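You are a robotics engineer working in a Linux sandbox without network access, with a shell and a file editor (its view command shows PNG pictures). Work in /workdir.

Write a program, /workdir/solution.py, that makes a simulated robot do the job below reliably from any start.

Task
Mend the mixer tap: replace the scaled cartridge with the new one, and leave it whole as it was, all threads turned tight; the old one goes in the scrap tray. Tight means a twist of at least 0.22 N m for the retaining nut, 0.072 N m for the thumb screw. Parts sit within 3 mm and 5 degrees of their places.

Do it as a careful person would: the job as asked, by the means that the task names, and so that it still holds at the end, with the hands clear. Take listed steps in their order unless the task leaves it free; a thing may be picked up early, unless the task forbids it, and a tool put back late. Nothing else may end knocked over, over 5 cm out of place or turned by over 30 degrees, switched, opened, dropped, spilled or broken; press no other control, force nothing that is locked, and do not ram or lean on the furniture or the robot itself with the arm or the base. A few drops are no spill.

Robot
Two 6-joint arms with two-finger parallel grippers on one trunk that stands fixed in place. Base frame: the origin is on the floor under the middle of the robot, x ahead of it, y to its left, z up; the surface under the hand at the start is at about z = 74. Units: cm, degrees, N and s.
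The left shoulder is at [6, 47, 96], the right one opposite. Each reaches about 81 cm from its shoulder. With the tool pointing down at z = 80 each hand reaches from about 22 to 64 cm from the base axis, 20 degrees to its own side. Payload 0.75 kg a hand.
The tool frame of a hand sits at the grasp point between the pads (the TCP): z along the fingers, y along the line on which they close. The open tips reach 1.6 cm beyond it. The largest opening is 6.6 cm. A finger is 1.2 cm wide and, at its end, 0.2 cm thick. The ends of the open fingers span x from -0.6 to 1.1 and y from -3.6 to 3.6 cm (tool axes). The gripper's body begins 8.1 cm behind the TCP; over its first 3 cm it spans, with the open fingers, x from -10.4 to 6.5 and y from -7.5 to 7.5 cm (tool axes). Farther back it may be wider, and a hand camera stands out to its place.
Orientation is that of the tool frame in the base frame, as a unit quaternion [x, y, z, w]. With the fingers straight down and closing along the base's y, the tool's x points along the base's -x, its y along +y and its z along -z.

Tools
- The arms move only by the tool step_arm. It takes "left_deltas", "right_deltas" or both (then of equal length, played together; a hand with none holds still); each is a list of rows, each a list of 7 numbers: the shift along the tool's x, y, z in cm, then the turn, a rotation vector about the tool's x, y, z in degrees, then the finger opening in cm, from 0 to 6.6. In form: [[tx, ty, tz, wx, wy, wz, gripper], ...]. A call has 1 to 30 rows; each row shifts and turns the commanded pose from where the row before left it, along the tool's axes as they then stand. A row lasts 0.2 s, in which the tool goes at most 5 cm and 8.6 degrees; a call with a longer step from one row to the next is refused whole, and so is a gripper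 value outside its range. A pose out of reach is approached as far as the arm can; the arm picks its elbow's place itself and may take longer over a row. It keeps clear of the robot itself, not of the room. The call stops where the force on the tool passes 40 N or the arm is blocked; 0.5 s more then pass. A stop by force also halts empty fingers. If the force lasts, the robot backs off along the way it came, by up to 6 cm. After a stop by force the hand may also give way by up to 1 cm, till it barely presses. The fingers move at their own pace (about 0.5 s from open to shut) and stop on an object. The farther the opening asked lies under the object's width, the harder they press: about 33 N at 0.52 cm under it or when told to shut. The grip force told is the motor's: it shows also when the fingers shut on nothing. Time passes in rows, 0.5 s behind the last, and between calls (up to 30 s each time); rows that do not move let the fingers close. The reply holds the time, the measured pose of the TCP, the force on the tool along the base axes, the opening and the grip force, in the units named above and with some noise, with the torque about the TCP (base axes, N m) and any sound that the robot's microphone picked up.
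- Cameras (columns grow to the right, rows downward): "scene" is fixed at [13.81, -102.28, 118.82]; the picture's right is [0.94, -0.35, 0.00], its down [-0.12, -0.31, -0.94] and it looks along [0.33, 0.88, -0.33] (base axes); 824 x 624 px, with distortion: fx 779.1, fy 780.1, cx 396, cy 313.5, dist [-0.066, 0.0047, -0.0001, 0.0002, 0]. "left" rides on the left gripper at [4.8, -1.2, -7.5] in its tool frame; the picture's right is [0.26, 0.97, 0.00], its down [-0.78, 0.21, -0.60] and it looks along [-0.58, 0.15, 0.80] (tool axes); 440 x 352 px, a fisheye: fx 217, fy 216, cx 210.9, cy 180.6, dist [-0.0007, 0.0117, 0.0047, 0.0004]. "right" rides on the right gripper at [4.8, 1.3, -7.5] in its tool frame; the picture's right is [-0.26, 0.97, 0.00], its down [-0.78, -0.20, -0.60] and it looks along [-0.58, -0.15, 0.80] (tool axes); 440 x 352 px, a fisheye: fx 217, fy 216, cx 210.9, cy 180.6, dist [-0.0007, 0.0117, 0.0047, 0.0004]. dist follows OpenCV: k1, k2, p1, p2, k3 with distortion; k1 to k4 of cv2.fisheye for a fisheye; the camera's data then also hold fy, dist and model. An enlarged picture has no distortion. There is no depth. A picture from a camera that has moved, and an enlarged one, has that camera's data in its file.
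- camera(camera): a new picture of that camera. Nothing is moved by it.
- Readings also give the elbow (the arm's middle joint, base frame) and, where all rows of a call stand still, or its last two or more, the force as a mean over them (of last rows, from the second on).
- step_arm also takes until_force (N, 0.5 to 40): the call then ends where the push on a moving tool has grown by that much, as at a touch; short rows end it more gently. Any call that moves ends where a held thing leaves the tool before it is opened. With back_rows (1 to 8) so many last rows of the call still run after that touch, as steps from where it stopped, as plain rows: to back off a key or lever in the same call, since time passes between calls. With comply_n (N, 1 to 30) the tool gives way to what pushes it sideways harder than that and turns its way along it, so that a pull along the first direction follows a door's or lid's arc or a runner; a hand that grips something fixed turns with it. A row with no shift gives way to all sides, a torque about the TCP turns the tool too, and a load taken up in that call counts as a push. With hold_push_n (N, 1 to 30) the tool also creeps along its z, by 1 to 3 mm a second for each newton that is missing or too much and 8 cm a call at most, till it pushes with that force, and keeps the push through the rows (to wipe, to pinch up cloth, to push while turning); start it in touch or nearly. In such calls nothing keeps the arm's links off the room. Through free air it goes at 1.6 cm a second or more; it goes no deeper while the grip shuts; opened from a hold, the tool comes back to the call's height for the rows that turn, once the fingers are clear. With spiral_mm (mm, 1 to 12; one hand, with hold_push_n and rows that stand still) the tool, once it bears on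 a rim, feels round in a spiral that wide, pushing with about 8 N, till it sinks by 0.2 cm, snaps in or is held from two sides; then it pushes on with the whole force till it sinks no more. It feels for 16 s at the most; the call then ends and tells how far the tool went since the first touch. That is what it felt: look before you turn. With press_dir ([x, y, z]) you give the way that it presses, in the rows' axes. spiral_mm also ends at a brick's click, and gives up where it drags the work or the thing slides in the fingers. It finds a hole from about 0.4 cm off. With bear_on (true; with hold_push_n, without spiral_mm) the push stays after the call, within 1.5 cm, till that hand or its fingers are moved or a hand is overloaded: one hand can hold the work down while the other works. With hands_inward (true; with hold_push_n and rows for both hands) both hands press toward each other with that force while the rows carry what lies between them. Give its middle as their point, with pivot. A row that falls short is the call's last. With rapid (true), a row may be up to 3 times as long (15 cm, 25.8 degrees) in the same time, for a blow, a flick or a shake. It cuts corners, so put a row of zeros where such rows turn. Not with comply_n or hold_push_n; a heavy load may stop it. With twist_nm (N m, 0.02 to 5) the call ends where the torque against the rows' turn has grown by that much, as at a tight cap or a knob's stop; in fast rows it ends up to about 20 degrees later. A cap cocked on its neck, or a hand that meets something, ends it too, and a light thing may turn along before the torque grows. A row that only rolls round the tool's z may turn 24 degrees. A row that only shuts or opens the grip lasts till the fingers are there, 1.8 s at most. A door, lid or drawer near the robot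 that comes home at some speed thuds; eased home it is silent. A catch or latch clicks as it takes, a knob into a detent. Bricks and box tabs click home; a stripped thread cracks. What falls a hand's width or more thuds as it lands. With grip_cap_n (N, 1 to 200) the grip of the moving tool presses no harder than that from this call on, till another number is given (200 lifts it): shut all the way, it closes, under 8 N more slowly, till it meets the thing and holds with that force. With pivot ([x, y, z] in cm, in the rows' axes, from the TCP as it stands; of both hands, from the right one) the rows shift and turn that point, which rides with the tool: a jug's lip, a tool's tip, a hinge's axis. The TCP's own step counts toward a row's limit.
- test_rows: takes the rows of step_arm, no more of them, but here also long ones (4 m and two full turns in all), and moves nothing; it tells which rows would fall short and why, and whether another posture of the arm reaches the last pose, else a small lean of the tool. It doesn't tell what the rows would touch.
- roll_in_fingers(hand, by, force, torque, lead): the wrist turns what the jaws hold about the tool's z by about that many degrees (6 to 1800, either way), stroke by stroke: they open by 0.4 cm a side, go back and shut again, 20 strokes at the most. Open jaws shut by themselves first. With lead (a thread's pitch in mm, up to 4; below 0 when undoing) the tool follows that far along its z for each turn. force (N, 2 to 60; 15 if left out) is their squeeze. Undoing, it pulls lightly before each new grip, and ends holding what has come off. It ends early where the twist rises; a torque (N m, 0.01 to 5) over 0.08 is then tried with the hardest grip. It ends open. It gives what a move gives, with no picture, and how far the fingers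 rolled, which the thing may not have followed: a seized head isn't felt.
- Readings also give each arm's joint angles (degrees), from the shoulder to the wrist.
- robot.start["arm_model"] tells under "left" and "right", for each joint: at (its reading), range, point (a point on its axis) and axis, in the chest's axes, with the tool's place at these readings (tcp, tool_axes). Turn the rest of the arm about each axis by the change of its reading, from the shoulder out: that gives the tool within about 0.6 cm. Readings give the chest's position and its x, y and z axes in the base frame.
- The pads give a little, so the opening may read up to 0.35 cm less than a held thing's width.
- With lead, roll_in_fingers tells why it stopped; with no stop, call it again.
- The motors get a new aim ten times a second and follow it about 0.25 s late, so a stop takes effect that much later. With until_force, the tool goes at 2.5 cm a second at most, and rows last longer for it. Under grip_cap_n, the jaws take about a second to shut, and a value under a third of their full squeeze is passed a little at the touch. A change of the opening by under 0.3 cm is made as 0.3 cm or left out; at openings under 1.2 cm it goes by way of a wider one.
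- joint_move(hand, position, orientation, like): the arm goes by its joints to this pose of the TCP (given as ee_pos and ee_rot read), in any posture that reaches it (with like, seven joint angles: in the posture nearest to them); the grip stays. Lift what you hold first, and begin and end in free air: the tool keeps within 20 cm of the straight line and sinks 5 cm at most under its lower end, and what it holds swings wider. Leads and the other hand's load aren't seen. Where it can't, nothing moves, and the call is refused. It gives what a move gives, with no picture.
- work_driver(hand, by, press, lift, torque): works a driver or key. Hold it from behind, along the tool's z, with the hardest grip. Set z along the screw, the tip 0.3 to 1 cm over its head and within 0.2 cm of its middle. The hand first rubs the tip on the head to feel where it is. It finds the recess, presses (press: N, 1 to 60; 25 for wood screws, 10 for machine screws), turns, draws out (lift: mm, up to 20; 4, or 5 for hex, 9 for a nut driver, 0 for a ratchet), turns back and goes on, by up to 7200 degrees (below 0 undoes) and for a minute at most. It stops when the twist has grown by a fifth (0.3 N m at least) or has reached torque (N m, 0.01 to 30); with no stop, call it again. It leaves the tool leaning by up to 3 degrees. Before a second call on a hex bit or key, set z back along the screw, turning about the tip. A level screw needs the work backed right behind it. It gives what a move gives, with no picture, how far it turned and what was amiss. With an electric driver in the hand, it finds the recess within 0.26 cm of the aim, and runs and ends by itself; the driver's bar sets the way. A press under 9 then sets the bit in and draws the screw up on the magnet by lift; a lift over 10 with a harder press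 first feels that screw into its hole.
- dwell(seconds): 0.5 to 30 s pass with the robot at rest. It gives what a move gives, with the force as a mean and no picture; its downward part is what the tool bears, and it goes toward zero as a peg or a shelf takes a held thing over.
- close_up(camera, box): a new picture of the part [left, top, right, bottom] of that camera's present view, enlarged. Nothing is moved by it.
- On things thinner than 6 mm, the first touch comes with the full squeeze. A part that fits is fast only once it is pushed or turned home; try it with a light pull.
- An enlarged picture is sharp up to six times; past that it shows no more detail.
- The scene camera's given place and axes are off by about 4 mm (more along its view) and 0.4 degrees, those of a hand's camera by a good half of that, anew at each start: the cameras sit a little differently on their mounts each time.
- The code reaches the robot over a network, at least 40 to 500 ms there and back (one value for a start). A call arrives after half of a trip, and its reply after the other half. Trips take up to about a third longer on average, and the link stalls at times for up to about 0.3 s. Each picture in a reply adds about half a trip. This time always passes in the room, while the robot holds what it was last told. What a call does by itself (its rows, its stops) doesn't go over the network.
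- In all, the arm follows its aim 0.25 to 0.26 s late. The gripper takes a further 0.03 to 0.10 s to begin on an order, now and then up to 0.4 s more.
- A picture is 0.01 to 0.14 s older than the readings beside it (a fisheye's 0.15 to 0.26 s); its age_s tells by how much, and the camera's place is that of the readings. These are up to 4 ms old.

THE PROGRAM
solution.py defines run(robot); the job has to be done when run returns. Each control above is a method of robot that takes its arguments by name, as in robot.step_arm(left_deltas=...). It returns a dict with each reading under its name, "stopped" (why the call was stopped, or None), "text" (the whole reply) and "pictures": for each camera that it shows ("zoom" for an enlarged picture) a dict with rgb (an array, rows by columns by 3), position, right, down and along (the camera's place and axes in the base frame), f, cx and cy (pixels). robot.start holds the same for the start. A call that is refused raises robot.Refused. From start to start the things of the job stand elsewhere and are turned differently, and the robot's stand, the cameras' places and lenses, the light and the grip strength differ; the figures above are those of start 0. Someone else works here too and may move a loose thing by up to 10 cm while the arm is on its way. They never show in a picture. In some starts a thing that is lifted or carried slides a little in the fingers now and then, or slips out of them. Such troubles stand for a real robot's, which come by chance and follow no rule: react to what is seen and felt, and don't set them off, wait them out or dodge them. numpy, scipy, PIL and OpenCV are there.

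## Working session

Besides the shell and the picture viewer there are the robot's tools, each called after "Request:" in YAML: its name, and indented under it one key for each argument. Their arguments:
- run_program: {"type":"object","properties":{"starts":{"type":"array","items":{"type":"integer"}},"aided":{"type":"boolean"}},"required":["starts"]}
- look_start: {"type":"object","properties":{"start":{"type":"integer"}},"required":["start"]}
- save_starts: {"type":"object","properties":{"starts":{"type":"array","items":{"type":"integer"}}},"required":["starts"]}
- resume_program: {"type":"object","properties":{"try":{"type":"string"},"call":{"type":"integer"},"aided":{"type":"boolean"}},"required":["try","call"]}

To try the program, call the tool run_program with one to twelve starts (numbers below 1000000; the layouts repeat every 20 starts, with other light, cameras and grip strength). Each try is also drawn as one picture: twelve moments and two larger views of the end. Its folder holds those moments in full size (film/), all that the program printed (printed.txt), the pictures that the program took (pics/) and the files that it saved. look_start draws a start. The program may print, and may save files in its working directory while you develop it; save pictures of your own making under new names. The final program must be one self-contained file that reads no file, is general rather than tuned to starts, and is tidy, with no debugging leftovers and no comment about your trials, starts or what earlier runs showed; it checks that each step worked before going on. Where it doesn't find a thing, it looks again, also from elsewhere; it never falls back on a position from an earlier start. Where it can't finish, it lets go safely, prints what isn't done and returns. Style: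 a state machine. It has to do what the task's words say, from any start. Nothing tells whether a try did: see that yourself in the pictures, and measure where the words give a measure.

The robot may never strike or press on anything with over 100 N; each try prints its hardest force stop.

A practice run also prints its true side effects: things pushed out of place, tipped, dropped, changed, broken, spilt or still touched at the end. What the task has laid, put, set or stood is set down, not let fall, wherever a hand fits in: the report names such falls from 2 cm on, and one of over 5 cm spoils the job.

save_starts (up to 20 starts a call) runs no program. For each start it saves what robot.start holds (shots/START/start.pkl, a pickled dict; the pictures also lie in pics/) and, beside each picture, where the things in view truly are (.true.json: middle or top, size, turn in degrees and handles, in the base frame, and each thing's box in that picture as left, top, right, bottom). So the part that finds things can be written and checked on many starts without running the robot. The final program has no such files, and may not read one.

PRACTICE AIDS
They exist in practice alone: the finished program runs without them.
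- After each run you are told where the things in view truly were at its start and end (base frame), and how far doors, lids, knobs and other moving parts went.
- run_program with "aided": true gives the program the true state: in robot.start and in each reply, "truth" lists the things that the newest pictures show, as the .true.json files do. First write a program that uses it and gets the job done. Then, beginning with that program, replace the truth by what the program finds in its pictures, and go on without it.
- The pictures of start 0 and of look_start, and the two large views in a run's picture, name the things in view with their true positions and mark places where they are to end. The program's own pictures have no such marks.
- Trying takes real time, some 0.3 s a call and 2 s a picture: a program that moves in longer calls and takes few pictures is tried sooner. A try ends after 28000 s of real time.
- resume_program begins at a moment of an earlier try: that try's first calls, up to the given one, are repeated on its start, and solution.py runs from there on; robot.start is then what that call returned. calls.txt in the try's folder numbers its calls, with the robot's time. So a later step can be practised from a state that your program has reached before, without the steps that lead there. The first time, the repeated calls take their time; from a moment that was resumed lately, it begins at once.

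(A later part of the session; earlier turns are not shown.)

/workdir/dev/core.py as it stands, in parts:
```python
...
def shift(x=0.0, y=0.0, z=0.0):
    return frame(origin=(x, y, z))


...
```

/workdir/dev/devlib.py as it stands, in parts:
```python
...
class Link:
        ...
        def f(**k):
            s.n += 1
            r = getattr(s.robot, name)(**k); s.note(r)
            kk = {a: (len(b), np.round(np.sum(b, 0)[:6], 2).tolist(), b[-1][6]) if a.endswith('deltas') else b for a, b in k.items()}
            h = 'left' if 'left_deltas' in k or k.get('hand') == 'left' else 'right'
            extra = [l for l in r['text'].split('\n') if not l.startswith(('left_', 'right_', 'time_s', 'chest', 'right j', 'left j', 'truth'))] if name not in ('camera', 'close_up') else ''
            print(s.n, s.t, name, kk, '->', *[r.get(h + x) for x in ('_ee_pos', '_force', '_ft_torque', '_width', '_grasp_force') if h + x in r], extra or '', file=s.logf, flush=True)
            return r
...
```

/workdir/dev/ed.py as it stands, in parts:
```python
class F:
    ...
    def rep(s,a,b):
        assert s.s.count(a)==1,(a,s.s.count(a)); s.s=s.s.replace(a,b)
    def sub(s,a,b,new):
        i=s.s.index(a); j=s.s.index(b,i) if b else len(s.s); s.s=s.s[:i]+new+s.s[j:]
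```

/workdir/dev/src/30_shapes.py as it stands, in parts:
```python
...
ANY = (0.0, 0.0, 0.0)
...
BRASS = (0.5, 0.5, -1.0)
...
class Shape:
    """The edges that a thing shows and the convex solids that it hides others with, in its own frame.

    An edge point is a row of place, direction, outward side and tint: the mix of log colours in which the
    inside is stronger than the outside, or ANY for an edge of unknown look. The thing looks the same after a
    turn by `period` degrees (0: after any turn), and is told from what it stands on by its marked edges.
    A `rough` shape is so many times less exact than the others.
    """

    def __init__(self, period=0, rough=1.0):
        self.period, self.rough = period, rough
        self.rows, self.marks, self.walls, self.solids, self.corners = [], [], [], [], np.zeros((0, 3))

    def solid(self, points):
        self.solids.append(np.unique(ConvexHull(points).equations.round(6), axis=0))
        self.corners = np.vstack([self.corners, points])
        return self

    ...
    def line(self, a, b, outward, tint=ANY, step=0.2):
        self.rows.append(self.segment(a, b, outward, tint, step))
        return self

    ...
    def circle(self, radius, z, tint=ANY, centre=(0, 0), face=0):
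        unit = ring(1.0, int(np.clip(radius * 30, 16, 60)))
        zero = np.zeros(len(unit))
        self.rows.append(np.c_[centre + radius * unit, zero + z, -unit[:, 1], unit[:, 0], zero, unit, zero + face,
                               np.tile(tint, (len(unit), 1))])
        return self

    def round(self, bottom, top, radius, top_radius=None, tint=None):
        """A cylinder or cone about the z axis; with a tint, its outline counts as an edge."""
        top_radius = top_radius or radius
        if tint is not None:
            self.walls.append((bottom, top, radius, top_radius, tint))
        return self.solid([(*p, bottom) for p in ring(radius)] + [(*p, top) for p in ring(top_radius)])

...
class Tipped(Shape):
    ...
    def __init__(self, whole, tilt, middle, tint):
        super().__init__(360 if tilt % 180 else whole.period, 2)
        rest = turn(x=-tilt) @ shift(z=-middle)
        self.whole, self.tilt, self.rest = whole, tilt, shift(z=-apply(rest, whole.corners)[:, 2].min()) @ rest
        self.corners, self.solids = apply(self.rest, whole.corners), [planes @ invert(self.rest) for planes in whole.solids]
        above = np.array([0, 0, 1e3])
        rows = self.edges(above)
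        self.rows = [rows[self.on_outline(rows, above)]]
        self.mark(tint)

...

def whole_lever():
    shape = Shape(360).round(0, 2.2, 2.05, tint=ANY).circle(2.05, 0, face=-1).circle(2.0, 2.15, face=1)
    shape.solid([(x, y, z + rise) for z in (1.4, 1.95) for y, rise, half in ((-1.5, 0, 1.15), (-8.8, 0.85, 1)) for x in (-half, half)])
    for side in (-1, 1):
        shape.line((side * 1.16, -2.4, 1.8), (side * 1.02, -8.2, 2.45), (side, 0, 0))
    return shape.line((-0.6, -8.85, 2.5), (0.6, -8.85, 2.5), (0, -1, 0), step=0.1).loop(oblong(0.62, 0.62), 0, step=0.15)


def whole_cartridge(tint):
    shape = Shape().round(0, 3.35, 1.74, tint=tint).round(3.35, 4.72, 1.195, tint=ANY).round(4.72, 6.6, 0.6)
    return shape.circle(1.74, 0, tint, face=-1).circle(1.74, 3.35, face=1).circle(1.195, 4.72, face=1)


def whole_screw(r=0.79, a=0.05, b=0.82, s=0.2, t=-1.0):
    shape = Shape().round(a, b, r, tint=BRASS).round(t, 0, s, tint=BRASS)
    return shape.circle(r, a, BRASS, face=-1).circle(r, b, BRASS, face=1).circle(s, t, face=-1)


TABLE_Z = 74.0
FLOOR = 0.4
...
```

```bash
cd /workdir; grep -l "left the fingers\|left the tool\|leaves the tool" runs/*/printed.txt runs/*/log.txt 2>/dev/null; for f in $(grep -l "left the fingers" runs/*/log.txt); do echo $f; grep -h "left the fingers" -B4 $f | cut -c1-260; done 2>/dev/null | head -80; cat dev/tip1.py; cat dev/exp3.py
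```

```text
runs/016_start0/printed.txt
runs/016_start4/printed.txt
runs/019_start2/printed.txt
runs/019_start9/printed.txt
runs/020_start2/printed.txt
runs/025_start2/printed.txt
runs/026_start2/printed.txt
runs/027_start50/printed.txt
runs/027_start51/printed.txt
runs/028_start100/printed.txt
runs/028_start105/printed.txt
runs/028_start109/printed.txt
runs/016_start0/log.txt
runs/016_start4/log.txt
runs/017_start0/log.txt
runs/019_start2/log.txt
runs/019_start9/log.txt
runs/020_start2/log.txt
runs/025_start2/log.txt
runs/026_start2/log.txt
runs/027_start50/log.txt
runs/027_start51/log.txt
runs/029_start40/log.txt
runs/029_start42/log.txt
runs/029_start43/log.txt
runs/029_start44/log.txt
runs/029_start45/log.txt
runs/029_start46/log.txt
runs/016_start0/log.txt
  File "solution.py", line 1136, in mount
    self.check_move(arm)
    ~~~~~~~~~~~~~~~^^^^^
  File "solution.py", line 937, in check_move
    raise Setback(f"the {name} left the fingers")
<run_path>.Setback: the nut left the fingers
runs/016_start4/log.txt
  File "solution.py", line 1136, in mount
    self.check_move(arm)
    ~~~~~~~~~~~~~~~^^^^^
  File "solution.py", line 937, in check_move
    raise Setback(f"the {name} left the fingers")
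<run_path>.Setback: the nut left the fingers
runs/019_start2/log.txt
[145 275s]    fit cover FAIL n 0 share 0.00 0.00 sur 0.0 [0. 0. 0. 0. 0. 0.]
[145 275s]    fit new FAIL n 0 share 0.00 0.00 sur 0.0 [0. 0. 0. 0. 0. 0.]
[145 275s] set_down right lever
[146 280s]   ** right p[ 45.58 -38.06  81.93] F[1.1 1.1 2.2] Tz -0.02 q6 102.6 w 0.0 21.6 stopped in row 6 (right hand): the held thing left the tool; the commanded pose is now the measured one heard: thud
[146 280s] !! SETBACK the lever left the fingers | truth {'mixer body': ([37.7, 0.2, 80.7], -95.0, 0), 'new cartridge': ([48.0, -47.2, 77.7], -105.0, 0), 'mixer lever': ([45.4, -35.0, 75.9], -178.0, 0), 'dome shroud': ([39.6, 0.0, 87.8], -95.0, 0), 'screw cove
runs/019_start9/log.txt
[160 297s]    fit new FAIL n 0 share 0.00 0.00 sur 0.0 [0. 0. 0. 0. 0. 0.]
[160 297s]    fit lever FAIL n 0 share 0.00 0.00 sur 0.0 [0. 0. 0. 0. 0. 0.]
[160 297s] set_down right dome
[161 304s]   ** right p[ 48.09 -43.59  78.63] F[ 2.  -0.3  1.9] Tz 0.05 q6 93.5 w 0.0 19.5 stopped in row 8 (right hand): the held thing left the tool; the commanded pose is now the measured one 
[161 304s] !! SETBACK the dome left the fingers | truth {'mixer body': ([37.3, -11.9, 80.7], -160.0, 0), 'new cartridge': ([51.8, -50.8, 77.7], -91.0, 0), 'mixer lever': ([39.5, -45.3, 75.9], -179.0, 0), 'dome shroud': ([48.0, -42.8, 75.7], -179.0, 0), 'screw 
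runs/026_start2/log.txt
[535 924s]   lift right lever 1.2 -> [ 0.   -0.02  1.94] [-0.02  0.   -1.  ]
[535 924s] == STATE fit ['new', 'nut', 'dome'] 118 MB 13:44:48
[535 924s] mount right lever tap 15.2 -9.94 0.0
[536 927s]   ** right p[ 45.56 -38.15  89.16] F[1.1 0.4 1.1] Tz 0.03 q6 100.5 w 0.0 22.4 stopped in row 4 (right hand): the held thing left the tool; the commanded pose is now the measured one 
[536 927s] !! SETBACK the lever left the fingers | truth {'mixer body': ([38.1, -0.3, 80.7], -100.0, 0), 'new cartridge': ([40.0, -0.6, 87.7], -100.0, 0), 'mixer lever': ([47.3, -36.7, 75.9], -179.0, 0), 'dome shroud': ([40.0, -0.7, 87.8], -99.0, 0), 'screw co
runs/027_start50/log.txt
[149 322s]    fit lever OK n 134 share 0.63 0.54 sur 2.1 [ 0.03  0.03 -0.05 -0.    0.39 -2.91]
[149 322s]    truth lever [33.7, -3.6, 93.7] [92.0, 95.4] yaw -118.0 tilt 3 | belief [37.52 -5.42 92.29] yaw -120 tilt 0.1
[149 322s]   lift right lever 2.5 -> [ 0.08 -0.01  2.22] [-0. -0. -1.]
[150 326s]   ** right p[ 42.43 -18.9   94.88] F[-1.  -0.4 -1.3] Tz -0.03 q6 92.1 w 0.0 23.4 stopped in row 5 (right hand): the held thing left the tool; the commanded pose is now the measured one heard: thud
[150 326s] !! SETBACK the lever left the fingers | truth {'mixer body': ([35.1, -4.1, 80.7], -118.0, 0), 'new cartridge': ([46.8, -42.7, 77.7], -179.0, 0), 'mixer lever': ([38.6, -24.1, 75.1], 128.0, 176), 'dome shroud': ([36.8, -5.1, 87.8], -118.0, 0), 'screw
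--
  File "solution.py", line 991, in travel
    self.check_move(arm)
    ~~~~~~~~~~~~~~~^^^^^
  File "solution.py", line 1003, in check_move
    raise self.missing(name, "left the fingers")
<run_path>.Setback: the lever left the fingers
runs/027_start51/log.txt
[36 107s]    fit new OK n 229 share 0.76 0.76 sur 1.3 [ 0.05 -0.01  0.02  0.18 -0.43  0.41]
[36 107s]    truth new [50.4, -59.3, 79.5] [76.2, 82.8] yaw -99.0 tilt 0 | belief [ 50.22 -59.85  76.14] yaw 81 tilt 0.5
[36 107s]   lift right new 1.2 -> [-0.05  0.04  6.69] [ 0.01 -0.01 -1.  ]
[37 111s]   ** right p[ 49.86 -58.32  87.41] F[ 1.1  0.3 -0.3] Tz -0.02 q6 5.4 w 0.0 23.3 stopped in row 4 (right hand): the held thing left the tool; the commanded pose is now the measured one 
[37 111s] !! SETBACK the new left the fingers | truth {'mixer body': ([38.2, -19.8, 80.7], -88.0, 0), 'new cartridge': ([50.6, -58.5, 77.7], -100.0, 0), 'mixer lever': ([36.8, -19.9, 90.7], -88.0, 0), 'dome shroud': ([40.2, -19.7, 87.8], -88.0, 0), 'screw cove
--
  File "solution.py", line 991, in travel
    self.check_move(arm)
    ~~~~~~~~~~~~~~~^^^^^
  File "solution.py", line 1003, in check_move
    raise self.missing(name, "left the fingers")
<run_path>.Setback: the new left the fingers
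exec(open('off.py').read())
import time
NAMES = dict(new='new cartridge', lever='mixer lever', screw='thumb screw', old='scaled cartridge')
def identify(p,part,reach=6,show=True,level=74.4):
    d=load(p); b=d['belief']; v=d['view']; t=d['truth'][NAMES[part]]
    class A: side=d['side']; eye=d['side']+' eye'; width=d['width']
    s=Sight(b); s.things=set(x for x in d['things'] if x.split()[0]!=part)
    ground=shift(*t['centre'][:2],level); best=None; line=[]
    for name in [n for n in SHAPES if n.split()[0]==part and n!='screw']:
        res=[]
        for pose in s.candidates(A,v,name,ground,reach):
            snap=b.snapshot(); s.sighted(A,name,pose,0.6); b.loosen(name,[0,0,.15,3,3,0])
            item=(v,b.pose(name,A.eye),b.spread(name,A.eye),s.blockers(A,name))
            f=Fit(v,SHAPES[name],*item[1:]); s.things.discard(name); b.restore(snap)
            res.append((f.share-f.surprise**2/200,f,name,item))
        if res:
            r=max(res,key=lambda r:r[0]); f=r[1]; line.append('%s n%d %.2f/%.1f'%(name[len(part):],f.count,f.share,f.surprise))
            if best is None or r[0]>best[0]: best=r
    if show: print(p,t['tilt'],'|'.join(line),'=>',best and best[2])
    return best,v
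import os
def truth_of(cell, arm, name, tag, point):
    arm.picture(apply(invert(cell.belief.pose(arm.eye)), np.array(point) + prism(ring(6, 8), -3, 3)))
    t = L.fresh.get(NAMES[name]); say('T', tag, name, t and (t['centre'], t['foot_top_z'], t['yaw'], t['tilt']), status(arm))
def arc(name, grip, ground, angles):
    """positions of the grip point as the thing rolls about ground's x axis"""
    corners = SHAPES[name].corners - grip
    h = np.array([-apply(turn(x=a), corners)[:, 2].min() for a in angles])
    y = grip[1] - np.r_[0, np.cumsum((h[1:] + h[:-1]) / 2 * np.radians(np.diff(angles)))]
    return apply(ground, np.c_[0 * y, y, h])
def tumble(cell, arm, name, grip, total, cap, width, low, tag):
    ground = cell.pose(name); roll = heading(ground) + 90
    if abs(arm.wrist_turn(hand_at(ground[:3, 3], roll))) > 160: roll += 180
    if name == 'new' and abs(arm.wrist_turn(hand_at(ground[:3, 3], roll))) > 160: roll += 180
    pts = arc(name, np.array(grip, float), ground, np.linspace(0, total, int(abs(total) / 5) + 1))
    tools = [hand_at(p + (0, 0, 1.15), roll) for p in pts]
    arm.opening = width + 1.6
    cell.travel(arm, shift(z=3) @ tools[0]); cell.sight.look(arm, name)
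    d = cell.pose(name)[:3, 3] - ground[:3, 3]; tools = [shift(*d) @ t for t in tools]; pts = pts + d
    for rep, order in enumerate((1, -1)):
        way = tools[::order]; n = len(way); P = pts[::order]
        arm.go(shift(z=0.2) @ way[0], pace=0.5); arm.settle(way[0], 1.6)
        arm.grip(0, grip_cap_n=cap if rep else 3); arm.send([np.zeros(6)] * 3)
        truth_of(cell, arm, name, f'{tag} {rep} gripped cap {cap if rep else 3}', P[0])
        cuts = [1, n // 4, n // 2, 3 * n // 4, n]
        for a, b in zip(cuts, cuts[1:]):
            arm.follow([shift(z=-low * min(1, i / 4, (n - 1 - i) / 4)) @ way[i] for i in range(a, b)], rest=1)
            truth_of(cell, arm, name, f'{tag} {rep} at {abs(total) * (b - 1) / (n - 1):.0f}', P[b - 1])
        arm.grip(width + 1.6, grip_cap_n=200)
        arm.go(shift(z=3) @ way[-1], pace=.8, rest=1)
        truth_of(cell, arm, name, f'{tag} {rep} released', P[-1])
        if rep == 0:
            for sw in (40, -100):
                cell.view_from(arm, P[-1], 90, -40 + sw); arm.picture(); truth_of(cell, arm, name, f'{tag} view', P[-1])
            open(f'state_{L.n:03d}_tipped_{name}.bin', 'wb').write(dumps((L.n, L.truth, J, 'resume')))
            cell.travel(arm, shift(z=3) @ way[-1])
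    cell.withdraw(arm, 6)
def run(robot):
    state = begin(robot); job = J; cell = job.cell; arm = cell.right
    k = int(os.getcwd().split('start')[-1])
    cap = [1, 2, 4, 8][k % 4]; low = [0.05, 0.2][k // 4 % 2]
    say('cap', cap, 'low', low)
    try:
        while state.__name__ != 'take_off': state = job.attempt(state)
        tray = cell.pose('tray')[:3, 3]
        cell.pick_up(arm, 'new', 0)
        cell.set_down(arm, 'new', cell.upright('new', tray + (0, 0, FLOOR), -90))
        tumble(cell, arm, 'new', (0, 0, 5.9), 88, cap, 1.0, low, 'C')
        cell.sight.things.discard('new')
        cell.belief.local['new'] = cell.belief.local['new']
        try:
            cell.find_tray(cell.last_place('tray', 0)); cell.pick_up(arm, 'new', 0)
            cell.set_down(arm, 'new', cell.upright('new', tray + (-8, -8, FLOOR), -90))
        except Exception: cell.back_off(arm)
        for name in ('cover', 'screw'):
            job.take_off()
            if name == 'screw': job.put_aside()
            else: cell.set_down(arm, name, cell.upright(name, tray + (-8, 8, FLOOR), -90))
        job.take_off()
        cell.set_down(arm, 'lever', shift(*(tray + (0, 1, FLOOR))) @ turn(z=180))
        open(f'state_{L.n:03d}_lever_down.bin', 'wb').write(dumps((L.n, L.truth, J, 'resume')))
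        tumble(cell, arm, 'lever', (0, -7.3, 2.3), -178, cap, 2.1, low, 'V')
    except Exception as e:
        say('EXC', traceback.format_exc()); print('EXC at', L.n, repr(e))
```

```bash
cd /workdir/dev; cp -r src src_v8; cat ed.py; python3 - <<'EOF'
from ed import F
with F('src/30_shapes.py') as f:
    f.sub('def whole_lever():', 'def whole_cartridge', '''def whole_lever():
    shape = Shape(360).round(0, 2.2, 2.05, tint=ANY).circle(2.08, 0, face=-1).circle(2.0, 2.15, face=1).circle(0.74, 0, face=-1)
    shape.solid([(x, y, z + rise) for z in (1.5, 1.95) for y, rise, half in ((-1.5, 0, 1.05), (-8.7, 0.85, 0.9))
                 for x in (-half, half)])
    for side in (-1, 1):
        shape.line((side * 1.12, -2.4, 1.66), (side * 0.95, -8.2, 2.48), (side, 0, 0))
    return shape.line((-0.5, -8.74, 2.5), (0.5, -8.74, 2.5), (0, -1, 0), step=0.1)


''')
    f.sub('def whole_screw(', 'TABLE_Z =', '''def whole_screw():
    shape = Shape().round(0, 0.82, 0.79, tint=BRASS).round(-0.98, 0, 0.2, tint=BRASS)
    return shape.circle(0.79, 0, BRASS, face=-1).circle(0.79, 0.82, BRASS, face=1).circle(0.2, -0.98, face=-1)


''')
    f.rep('''    A `rough` shape is so many times less exact than the others.
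    """
''', '''    A `rough` shape is so many times less exact than the others.
    """
    rest = np.eye(4)    # where the frame of the upright thing lies in this one
''')
    f.rep("self.whole, self.tilt, self.rest = whole, tilt, shift(", "self.whole, self.rest = whole, shift(")
EOF
sed -n '/def whole_lever/,/^TABLE_Z/p' src/30_shapes.py; cat off.py; cat build.py; ls /workdir/runs/029_start40 | head -30
```

```text
class F:
    def __init__(s,p): s.p='/workdir/dev/'+p; s.s=open(s.p).read()
    def __enter__(s): return s
    def __exit__(s,t,*a):
        if t is None: open(s.p,'w').write(s.s)
    def rep(s,a,b):
        assert s.s.count(a)==1,(a,s.s.count(a)); s.s=s.s.replace(a,b)
    def sub(s,a,b,new):
        i=s.s.index(a); j=s.s.index(b,i) if b else len(s.s); s.s=s.s[:i]+new+s.s[j:]
def whole_lever():
    shape = Shape(360).round(0, 2.2, 2.05, tint=ANY).circle(2.08, 0, face=-1).circle(2.0, 2.15, face=1).circle(0.74, 0, face=-1)
    shape.solid([(x, y, z + rise) for z in (1.5, 1.95) for y, rise, half in ((-1.5, 0, 1.05), (-8.7, 0.85, 0.9))
                 for x in (-half, half)])
    for side in (-1, 1):
        shape.line((side * 1.12, -2.4, 1.66), (side * 0.95, -8.2, 2.48), (side, 0, 0))
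    return shape.line((-0.5, -8.74, 2.5), (0.5, -8.74, 2.5), (0, -1, 0), step=0.1)


def whole_cartridge(tint):
    shape = Shape().round(0, 3.35, 1.74, tint=tint).round(3.35, 4.72, 1.195, tint=ANY).round(4.72, 6.6, 0.6)
    return shape.circle(1.74, 0, tint, face=-1).circle(1.74, 3.35, face=1).circle(1.195, 4.72, face=1)


def whole_screw():
    shape = Shape().round(0, 0.82, 0.79, tint=BRASS).round(-0.98, 0, 0.2, tint=BRASS)
    return shape.circle(0.79, 0, BRASS, face=-1).circle(0.79, 0.82, BRASS, face=1).circle(0.2, -0.98, face=-1)


TABLE_Z = 74.0
import glob,os
STATE=''
exec(open('/workdir/dev/core.py').read()); exec(open('/workdir/dev/devlib.py').read())
def load(p):
    f=[x for x in glob.glob('/workdir/runs/'+p) if x.endswith('.pkl')]; assert len(f)==1,(p,f)
    return loads(open(f[0],'rb').read())
def grid(ims,cols,out='/tmp/m.jpg',size=None):
    if size: ims=[cv2.resize(i,(size,int(size*i.shape[0]/i.shape[1])),interpolation=cv2.INTER_AREA) for i in ims]
    h=max(i.shape[0] for i in ims); w=max(i.shape[1] for i in ims); rows=-(-len(ims)//cols)
    M=np.zeros((rows*h,cols*w,3),np.uint8)
    for k,i in enumerate(ims): M[k//cols*h:k//cols*h+i.shape[0],k%cols*w:k%cols*w+i.shape[1]]=i
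    cv2.imwrite(out,M)
def rect(view,pose,z,half,n=560,c=(0,0),step=.5):
    """top view of plane z of a frame (pose in camera frame)"""
    u=(np.arange(n)+.5)/n*2*half-half; X,Y=np.meshgrid(u+c[0],-u+c[1]); P=np.stack([X,Y,X*0+z],-1)
    im=np.ascontiguousarray(view.sample(view.project(apply(pose,P)),view.rgb)[:,:,::-1])
    im=(255*(im/255)**.7).astype(np.uint8)
    for g in np.arange(-12,12,step):
        for h in np.arange(-12,12,step):
            a,b=(g-c[0]+half)/2/half*n,(half-h+c[1])/2/half*n
            if 0<a<n and 0<b<n: cv2.circle(im,(int(a),int(b)),2 if g==0 or h==0 else 1,(0,255,0) if g%1==0 and h%1==0 else (255,0,255),-1)
    return im
def adjust(make,p0,items,free,iters=6,show=True,extra=None):
    """items: (view, pose in cam, cov, blockers)"""
    p=dict(p0); poses=[it[1] for it in items]; fits=[]
    for it in range(iters):
        n=len(free); H=np.diag([1/.15**2]*n); g=-H@np.array([p[k]-p0[k] for k in free]); fits=[]
        for v,M,C,bl in items:
            f=Fit(v,make(**p),M,C,bl); fits.append(f)
            if f.share<.3: continue
            pose=M@from_twist(f.twist); eye=invert(pose)[:3,3]; rows=make(**p).edges(eye); at,normal,tint,motion=f.trace()
            allp=v.project(apply(pose,rows[:,:3])); idx=np.array([np.argmin(np.abs(allp-a).sum(1)) for a in at])
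            steps=np.arange(-3,3.1,.25); look=v.edginess(at[:,None]+normal[:,None]*steps[:,None],normal,tint,1.0,True)
            k=look.argmax(1); r=steps[k]; w=np.tanh(np.maximum(look.max(1),0)/.03)*(k>0)*(k<len(steps)-1)/(1+r**2)*min(1,100/len(at))
            J=[]
            for key in free:
                r2=make(**{**p,key:p[key]+1e-4}).edges(eye)
                J.append(((v.project(apply(pose,r2[idx,:3]))-at)*normal).sum(1)/1e-4 if len(r2)==len(rows) else 0*r)
            J=np.array(J).T; A=np.einsum('ni,nij->nj',normal,motion); S=np.linalg.inv(f.prior)
            Haa=A.T*w@A+S; Hap=A.T*w@J; ga=A.T@(w*r)-S@f.twist
            H+=J.T*w@J-Hap.T@np.linalg.solve(Haa,Hap); g+=J.T@(w*r)-Hap.T@np.linalg.solve(Haa,ga)
        d=np.linalg.solve(H,g)
        for k,x in zip(free,d): p[k]+=x*1.3
    print({k:(round(float(p[k]),3),round(float(s),3)) for k,s in zip(free,np.sqrt(np.diag(np.linalg.inv(H))))})
    for f in fits: print('  n',f.count,'share %.2f'%f.share,f.count and 'sur %.1f'%f.surprise,f.twist)
    return p,[overlay(it[0],[f],1) for it,f in zip(items,fits)]
import sys,glob,base64,os,re
# usage: build.py [tail.py [state.pkl]]
src=''.join(open(f).read() for f in sorted(glob.glob('/workdir/dev/src/*.py')))
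open('/workdir/dev/core.py','w').write(src)
if len(sys.argv)>1:
    st=os.path.abspath(sys.argv[2]) if len(sys.argv)>2 else ''
    src+='\nSTATE='+repr(st)+'\n'+open('/workdir/dev/devlib.py').read()+'\n'+open(sys.argv[1]).read()
open('/workdir/solution.py','w').write(src.rstrip('\n')+'\n')
compile(src,'solution.py','exec')
000_tray.jpg
003.pkl
003_plate.jpg
005.pkl
005_tap.jpg
006.pkl
006_cover.jpg
008.pkl
008_tap.jpg
009.pkl
009_cover.jpg
012.pkl
012_tap.jpg
013.pkl
013_cover.jpg
015.pkl
015_tap.jpg
016.pkl
016_cover.jpg
018.pkl
018_scrap.jpg
021.pkl
021_tray.jpg
022.pkl
022_holder.jpg
024.pkl
024_new.jpg
026.pkl
026_new.jpg
037.pkl
```

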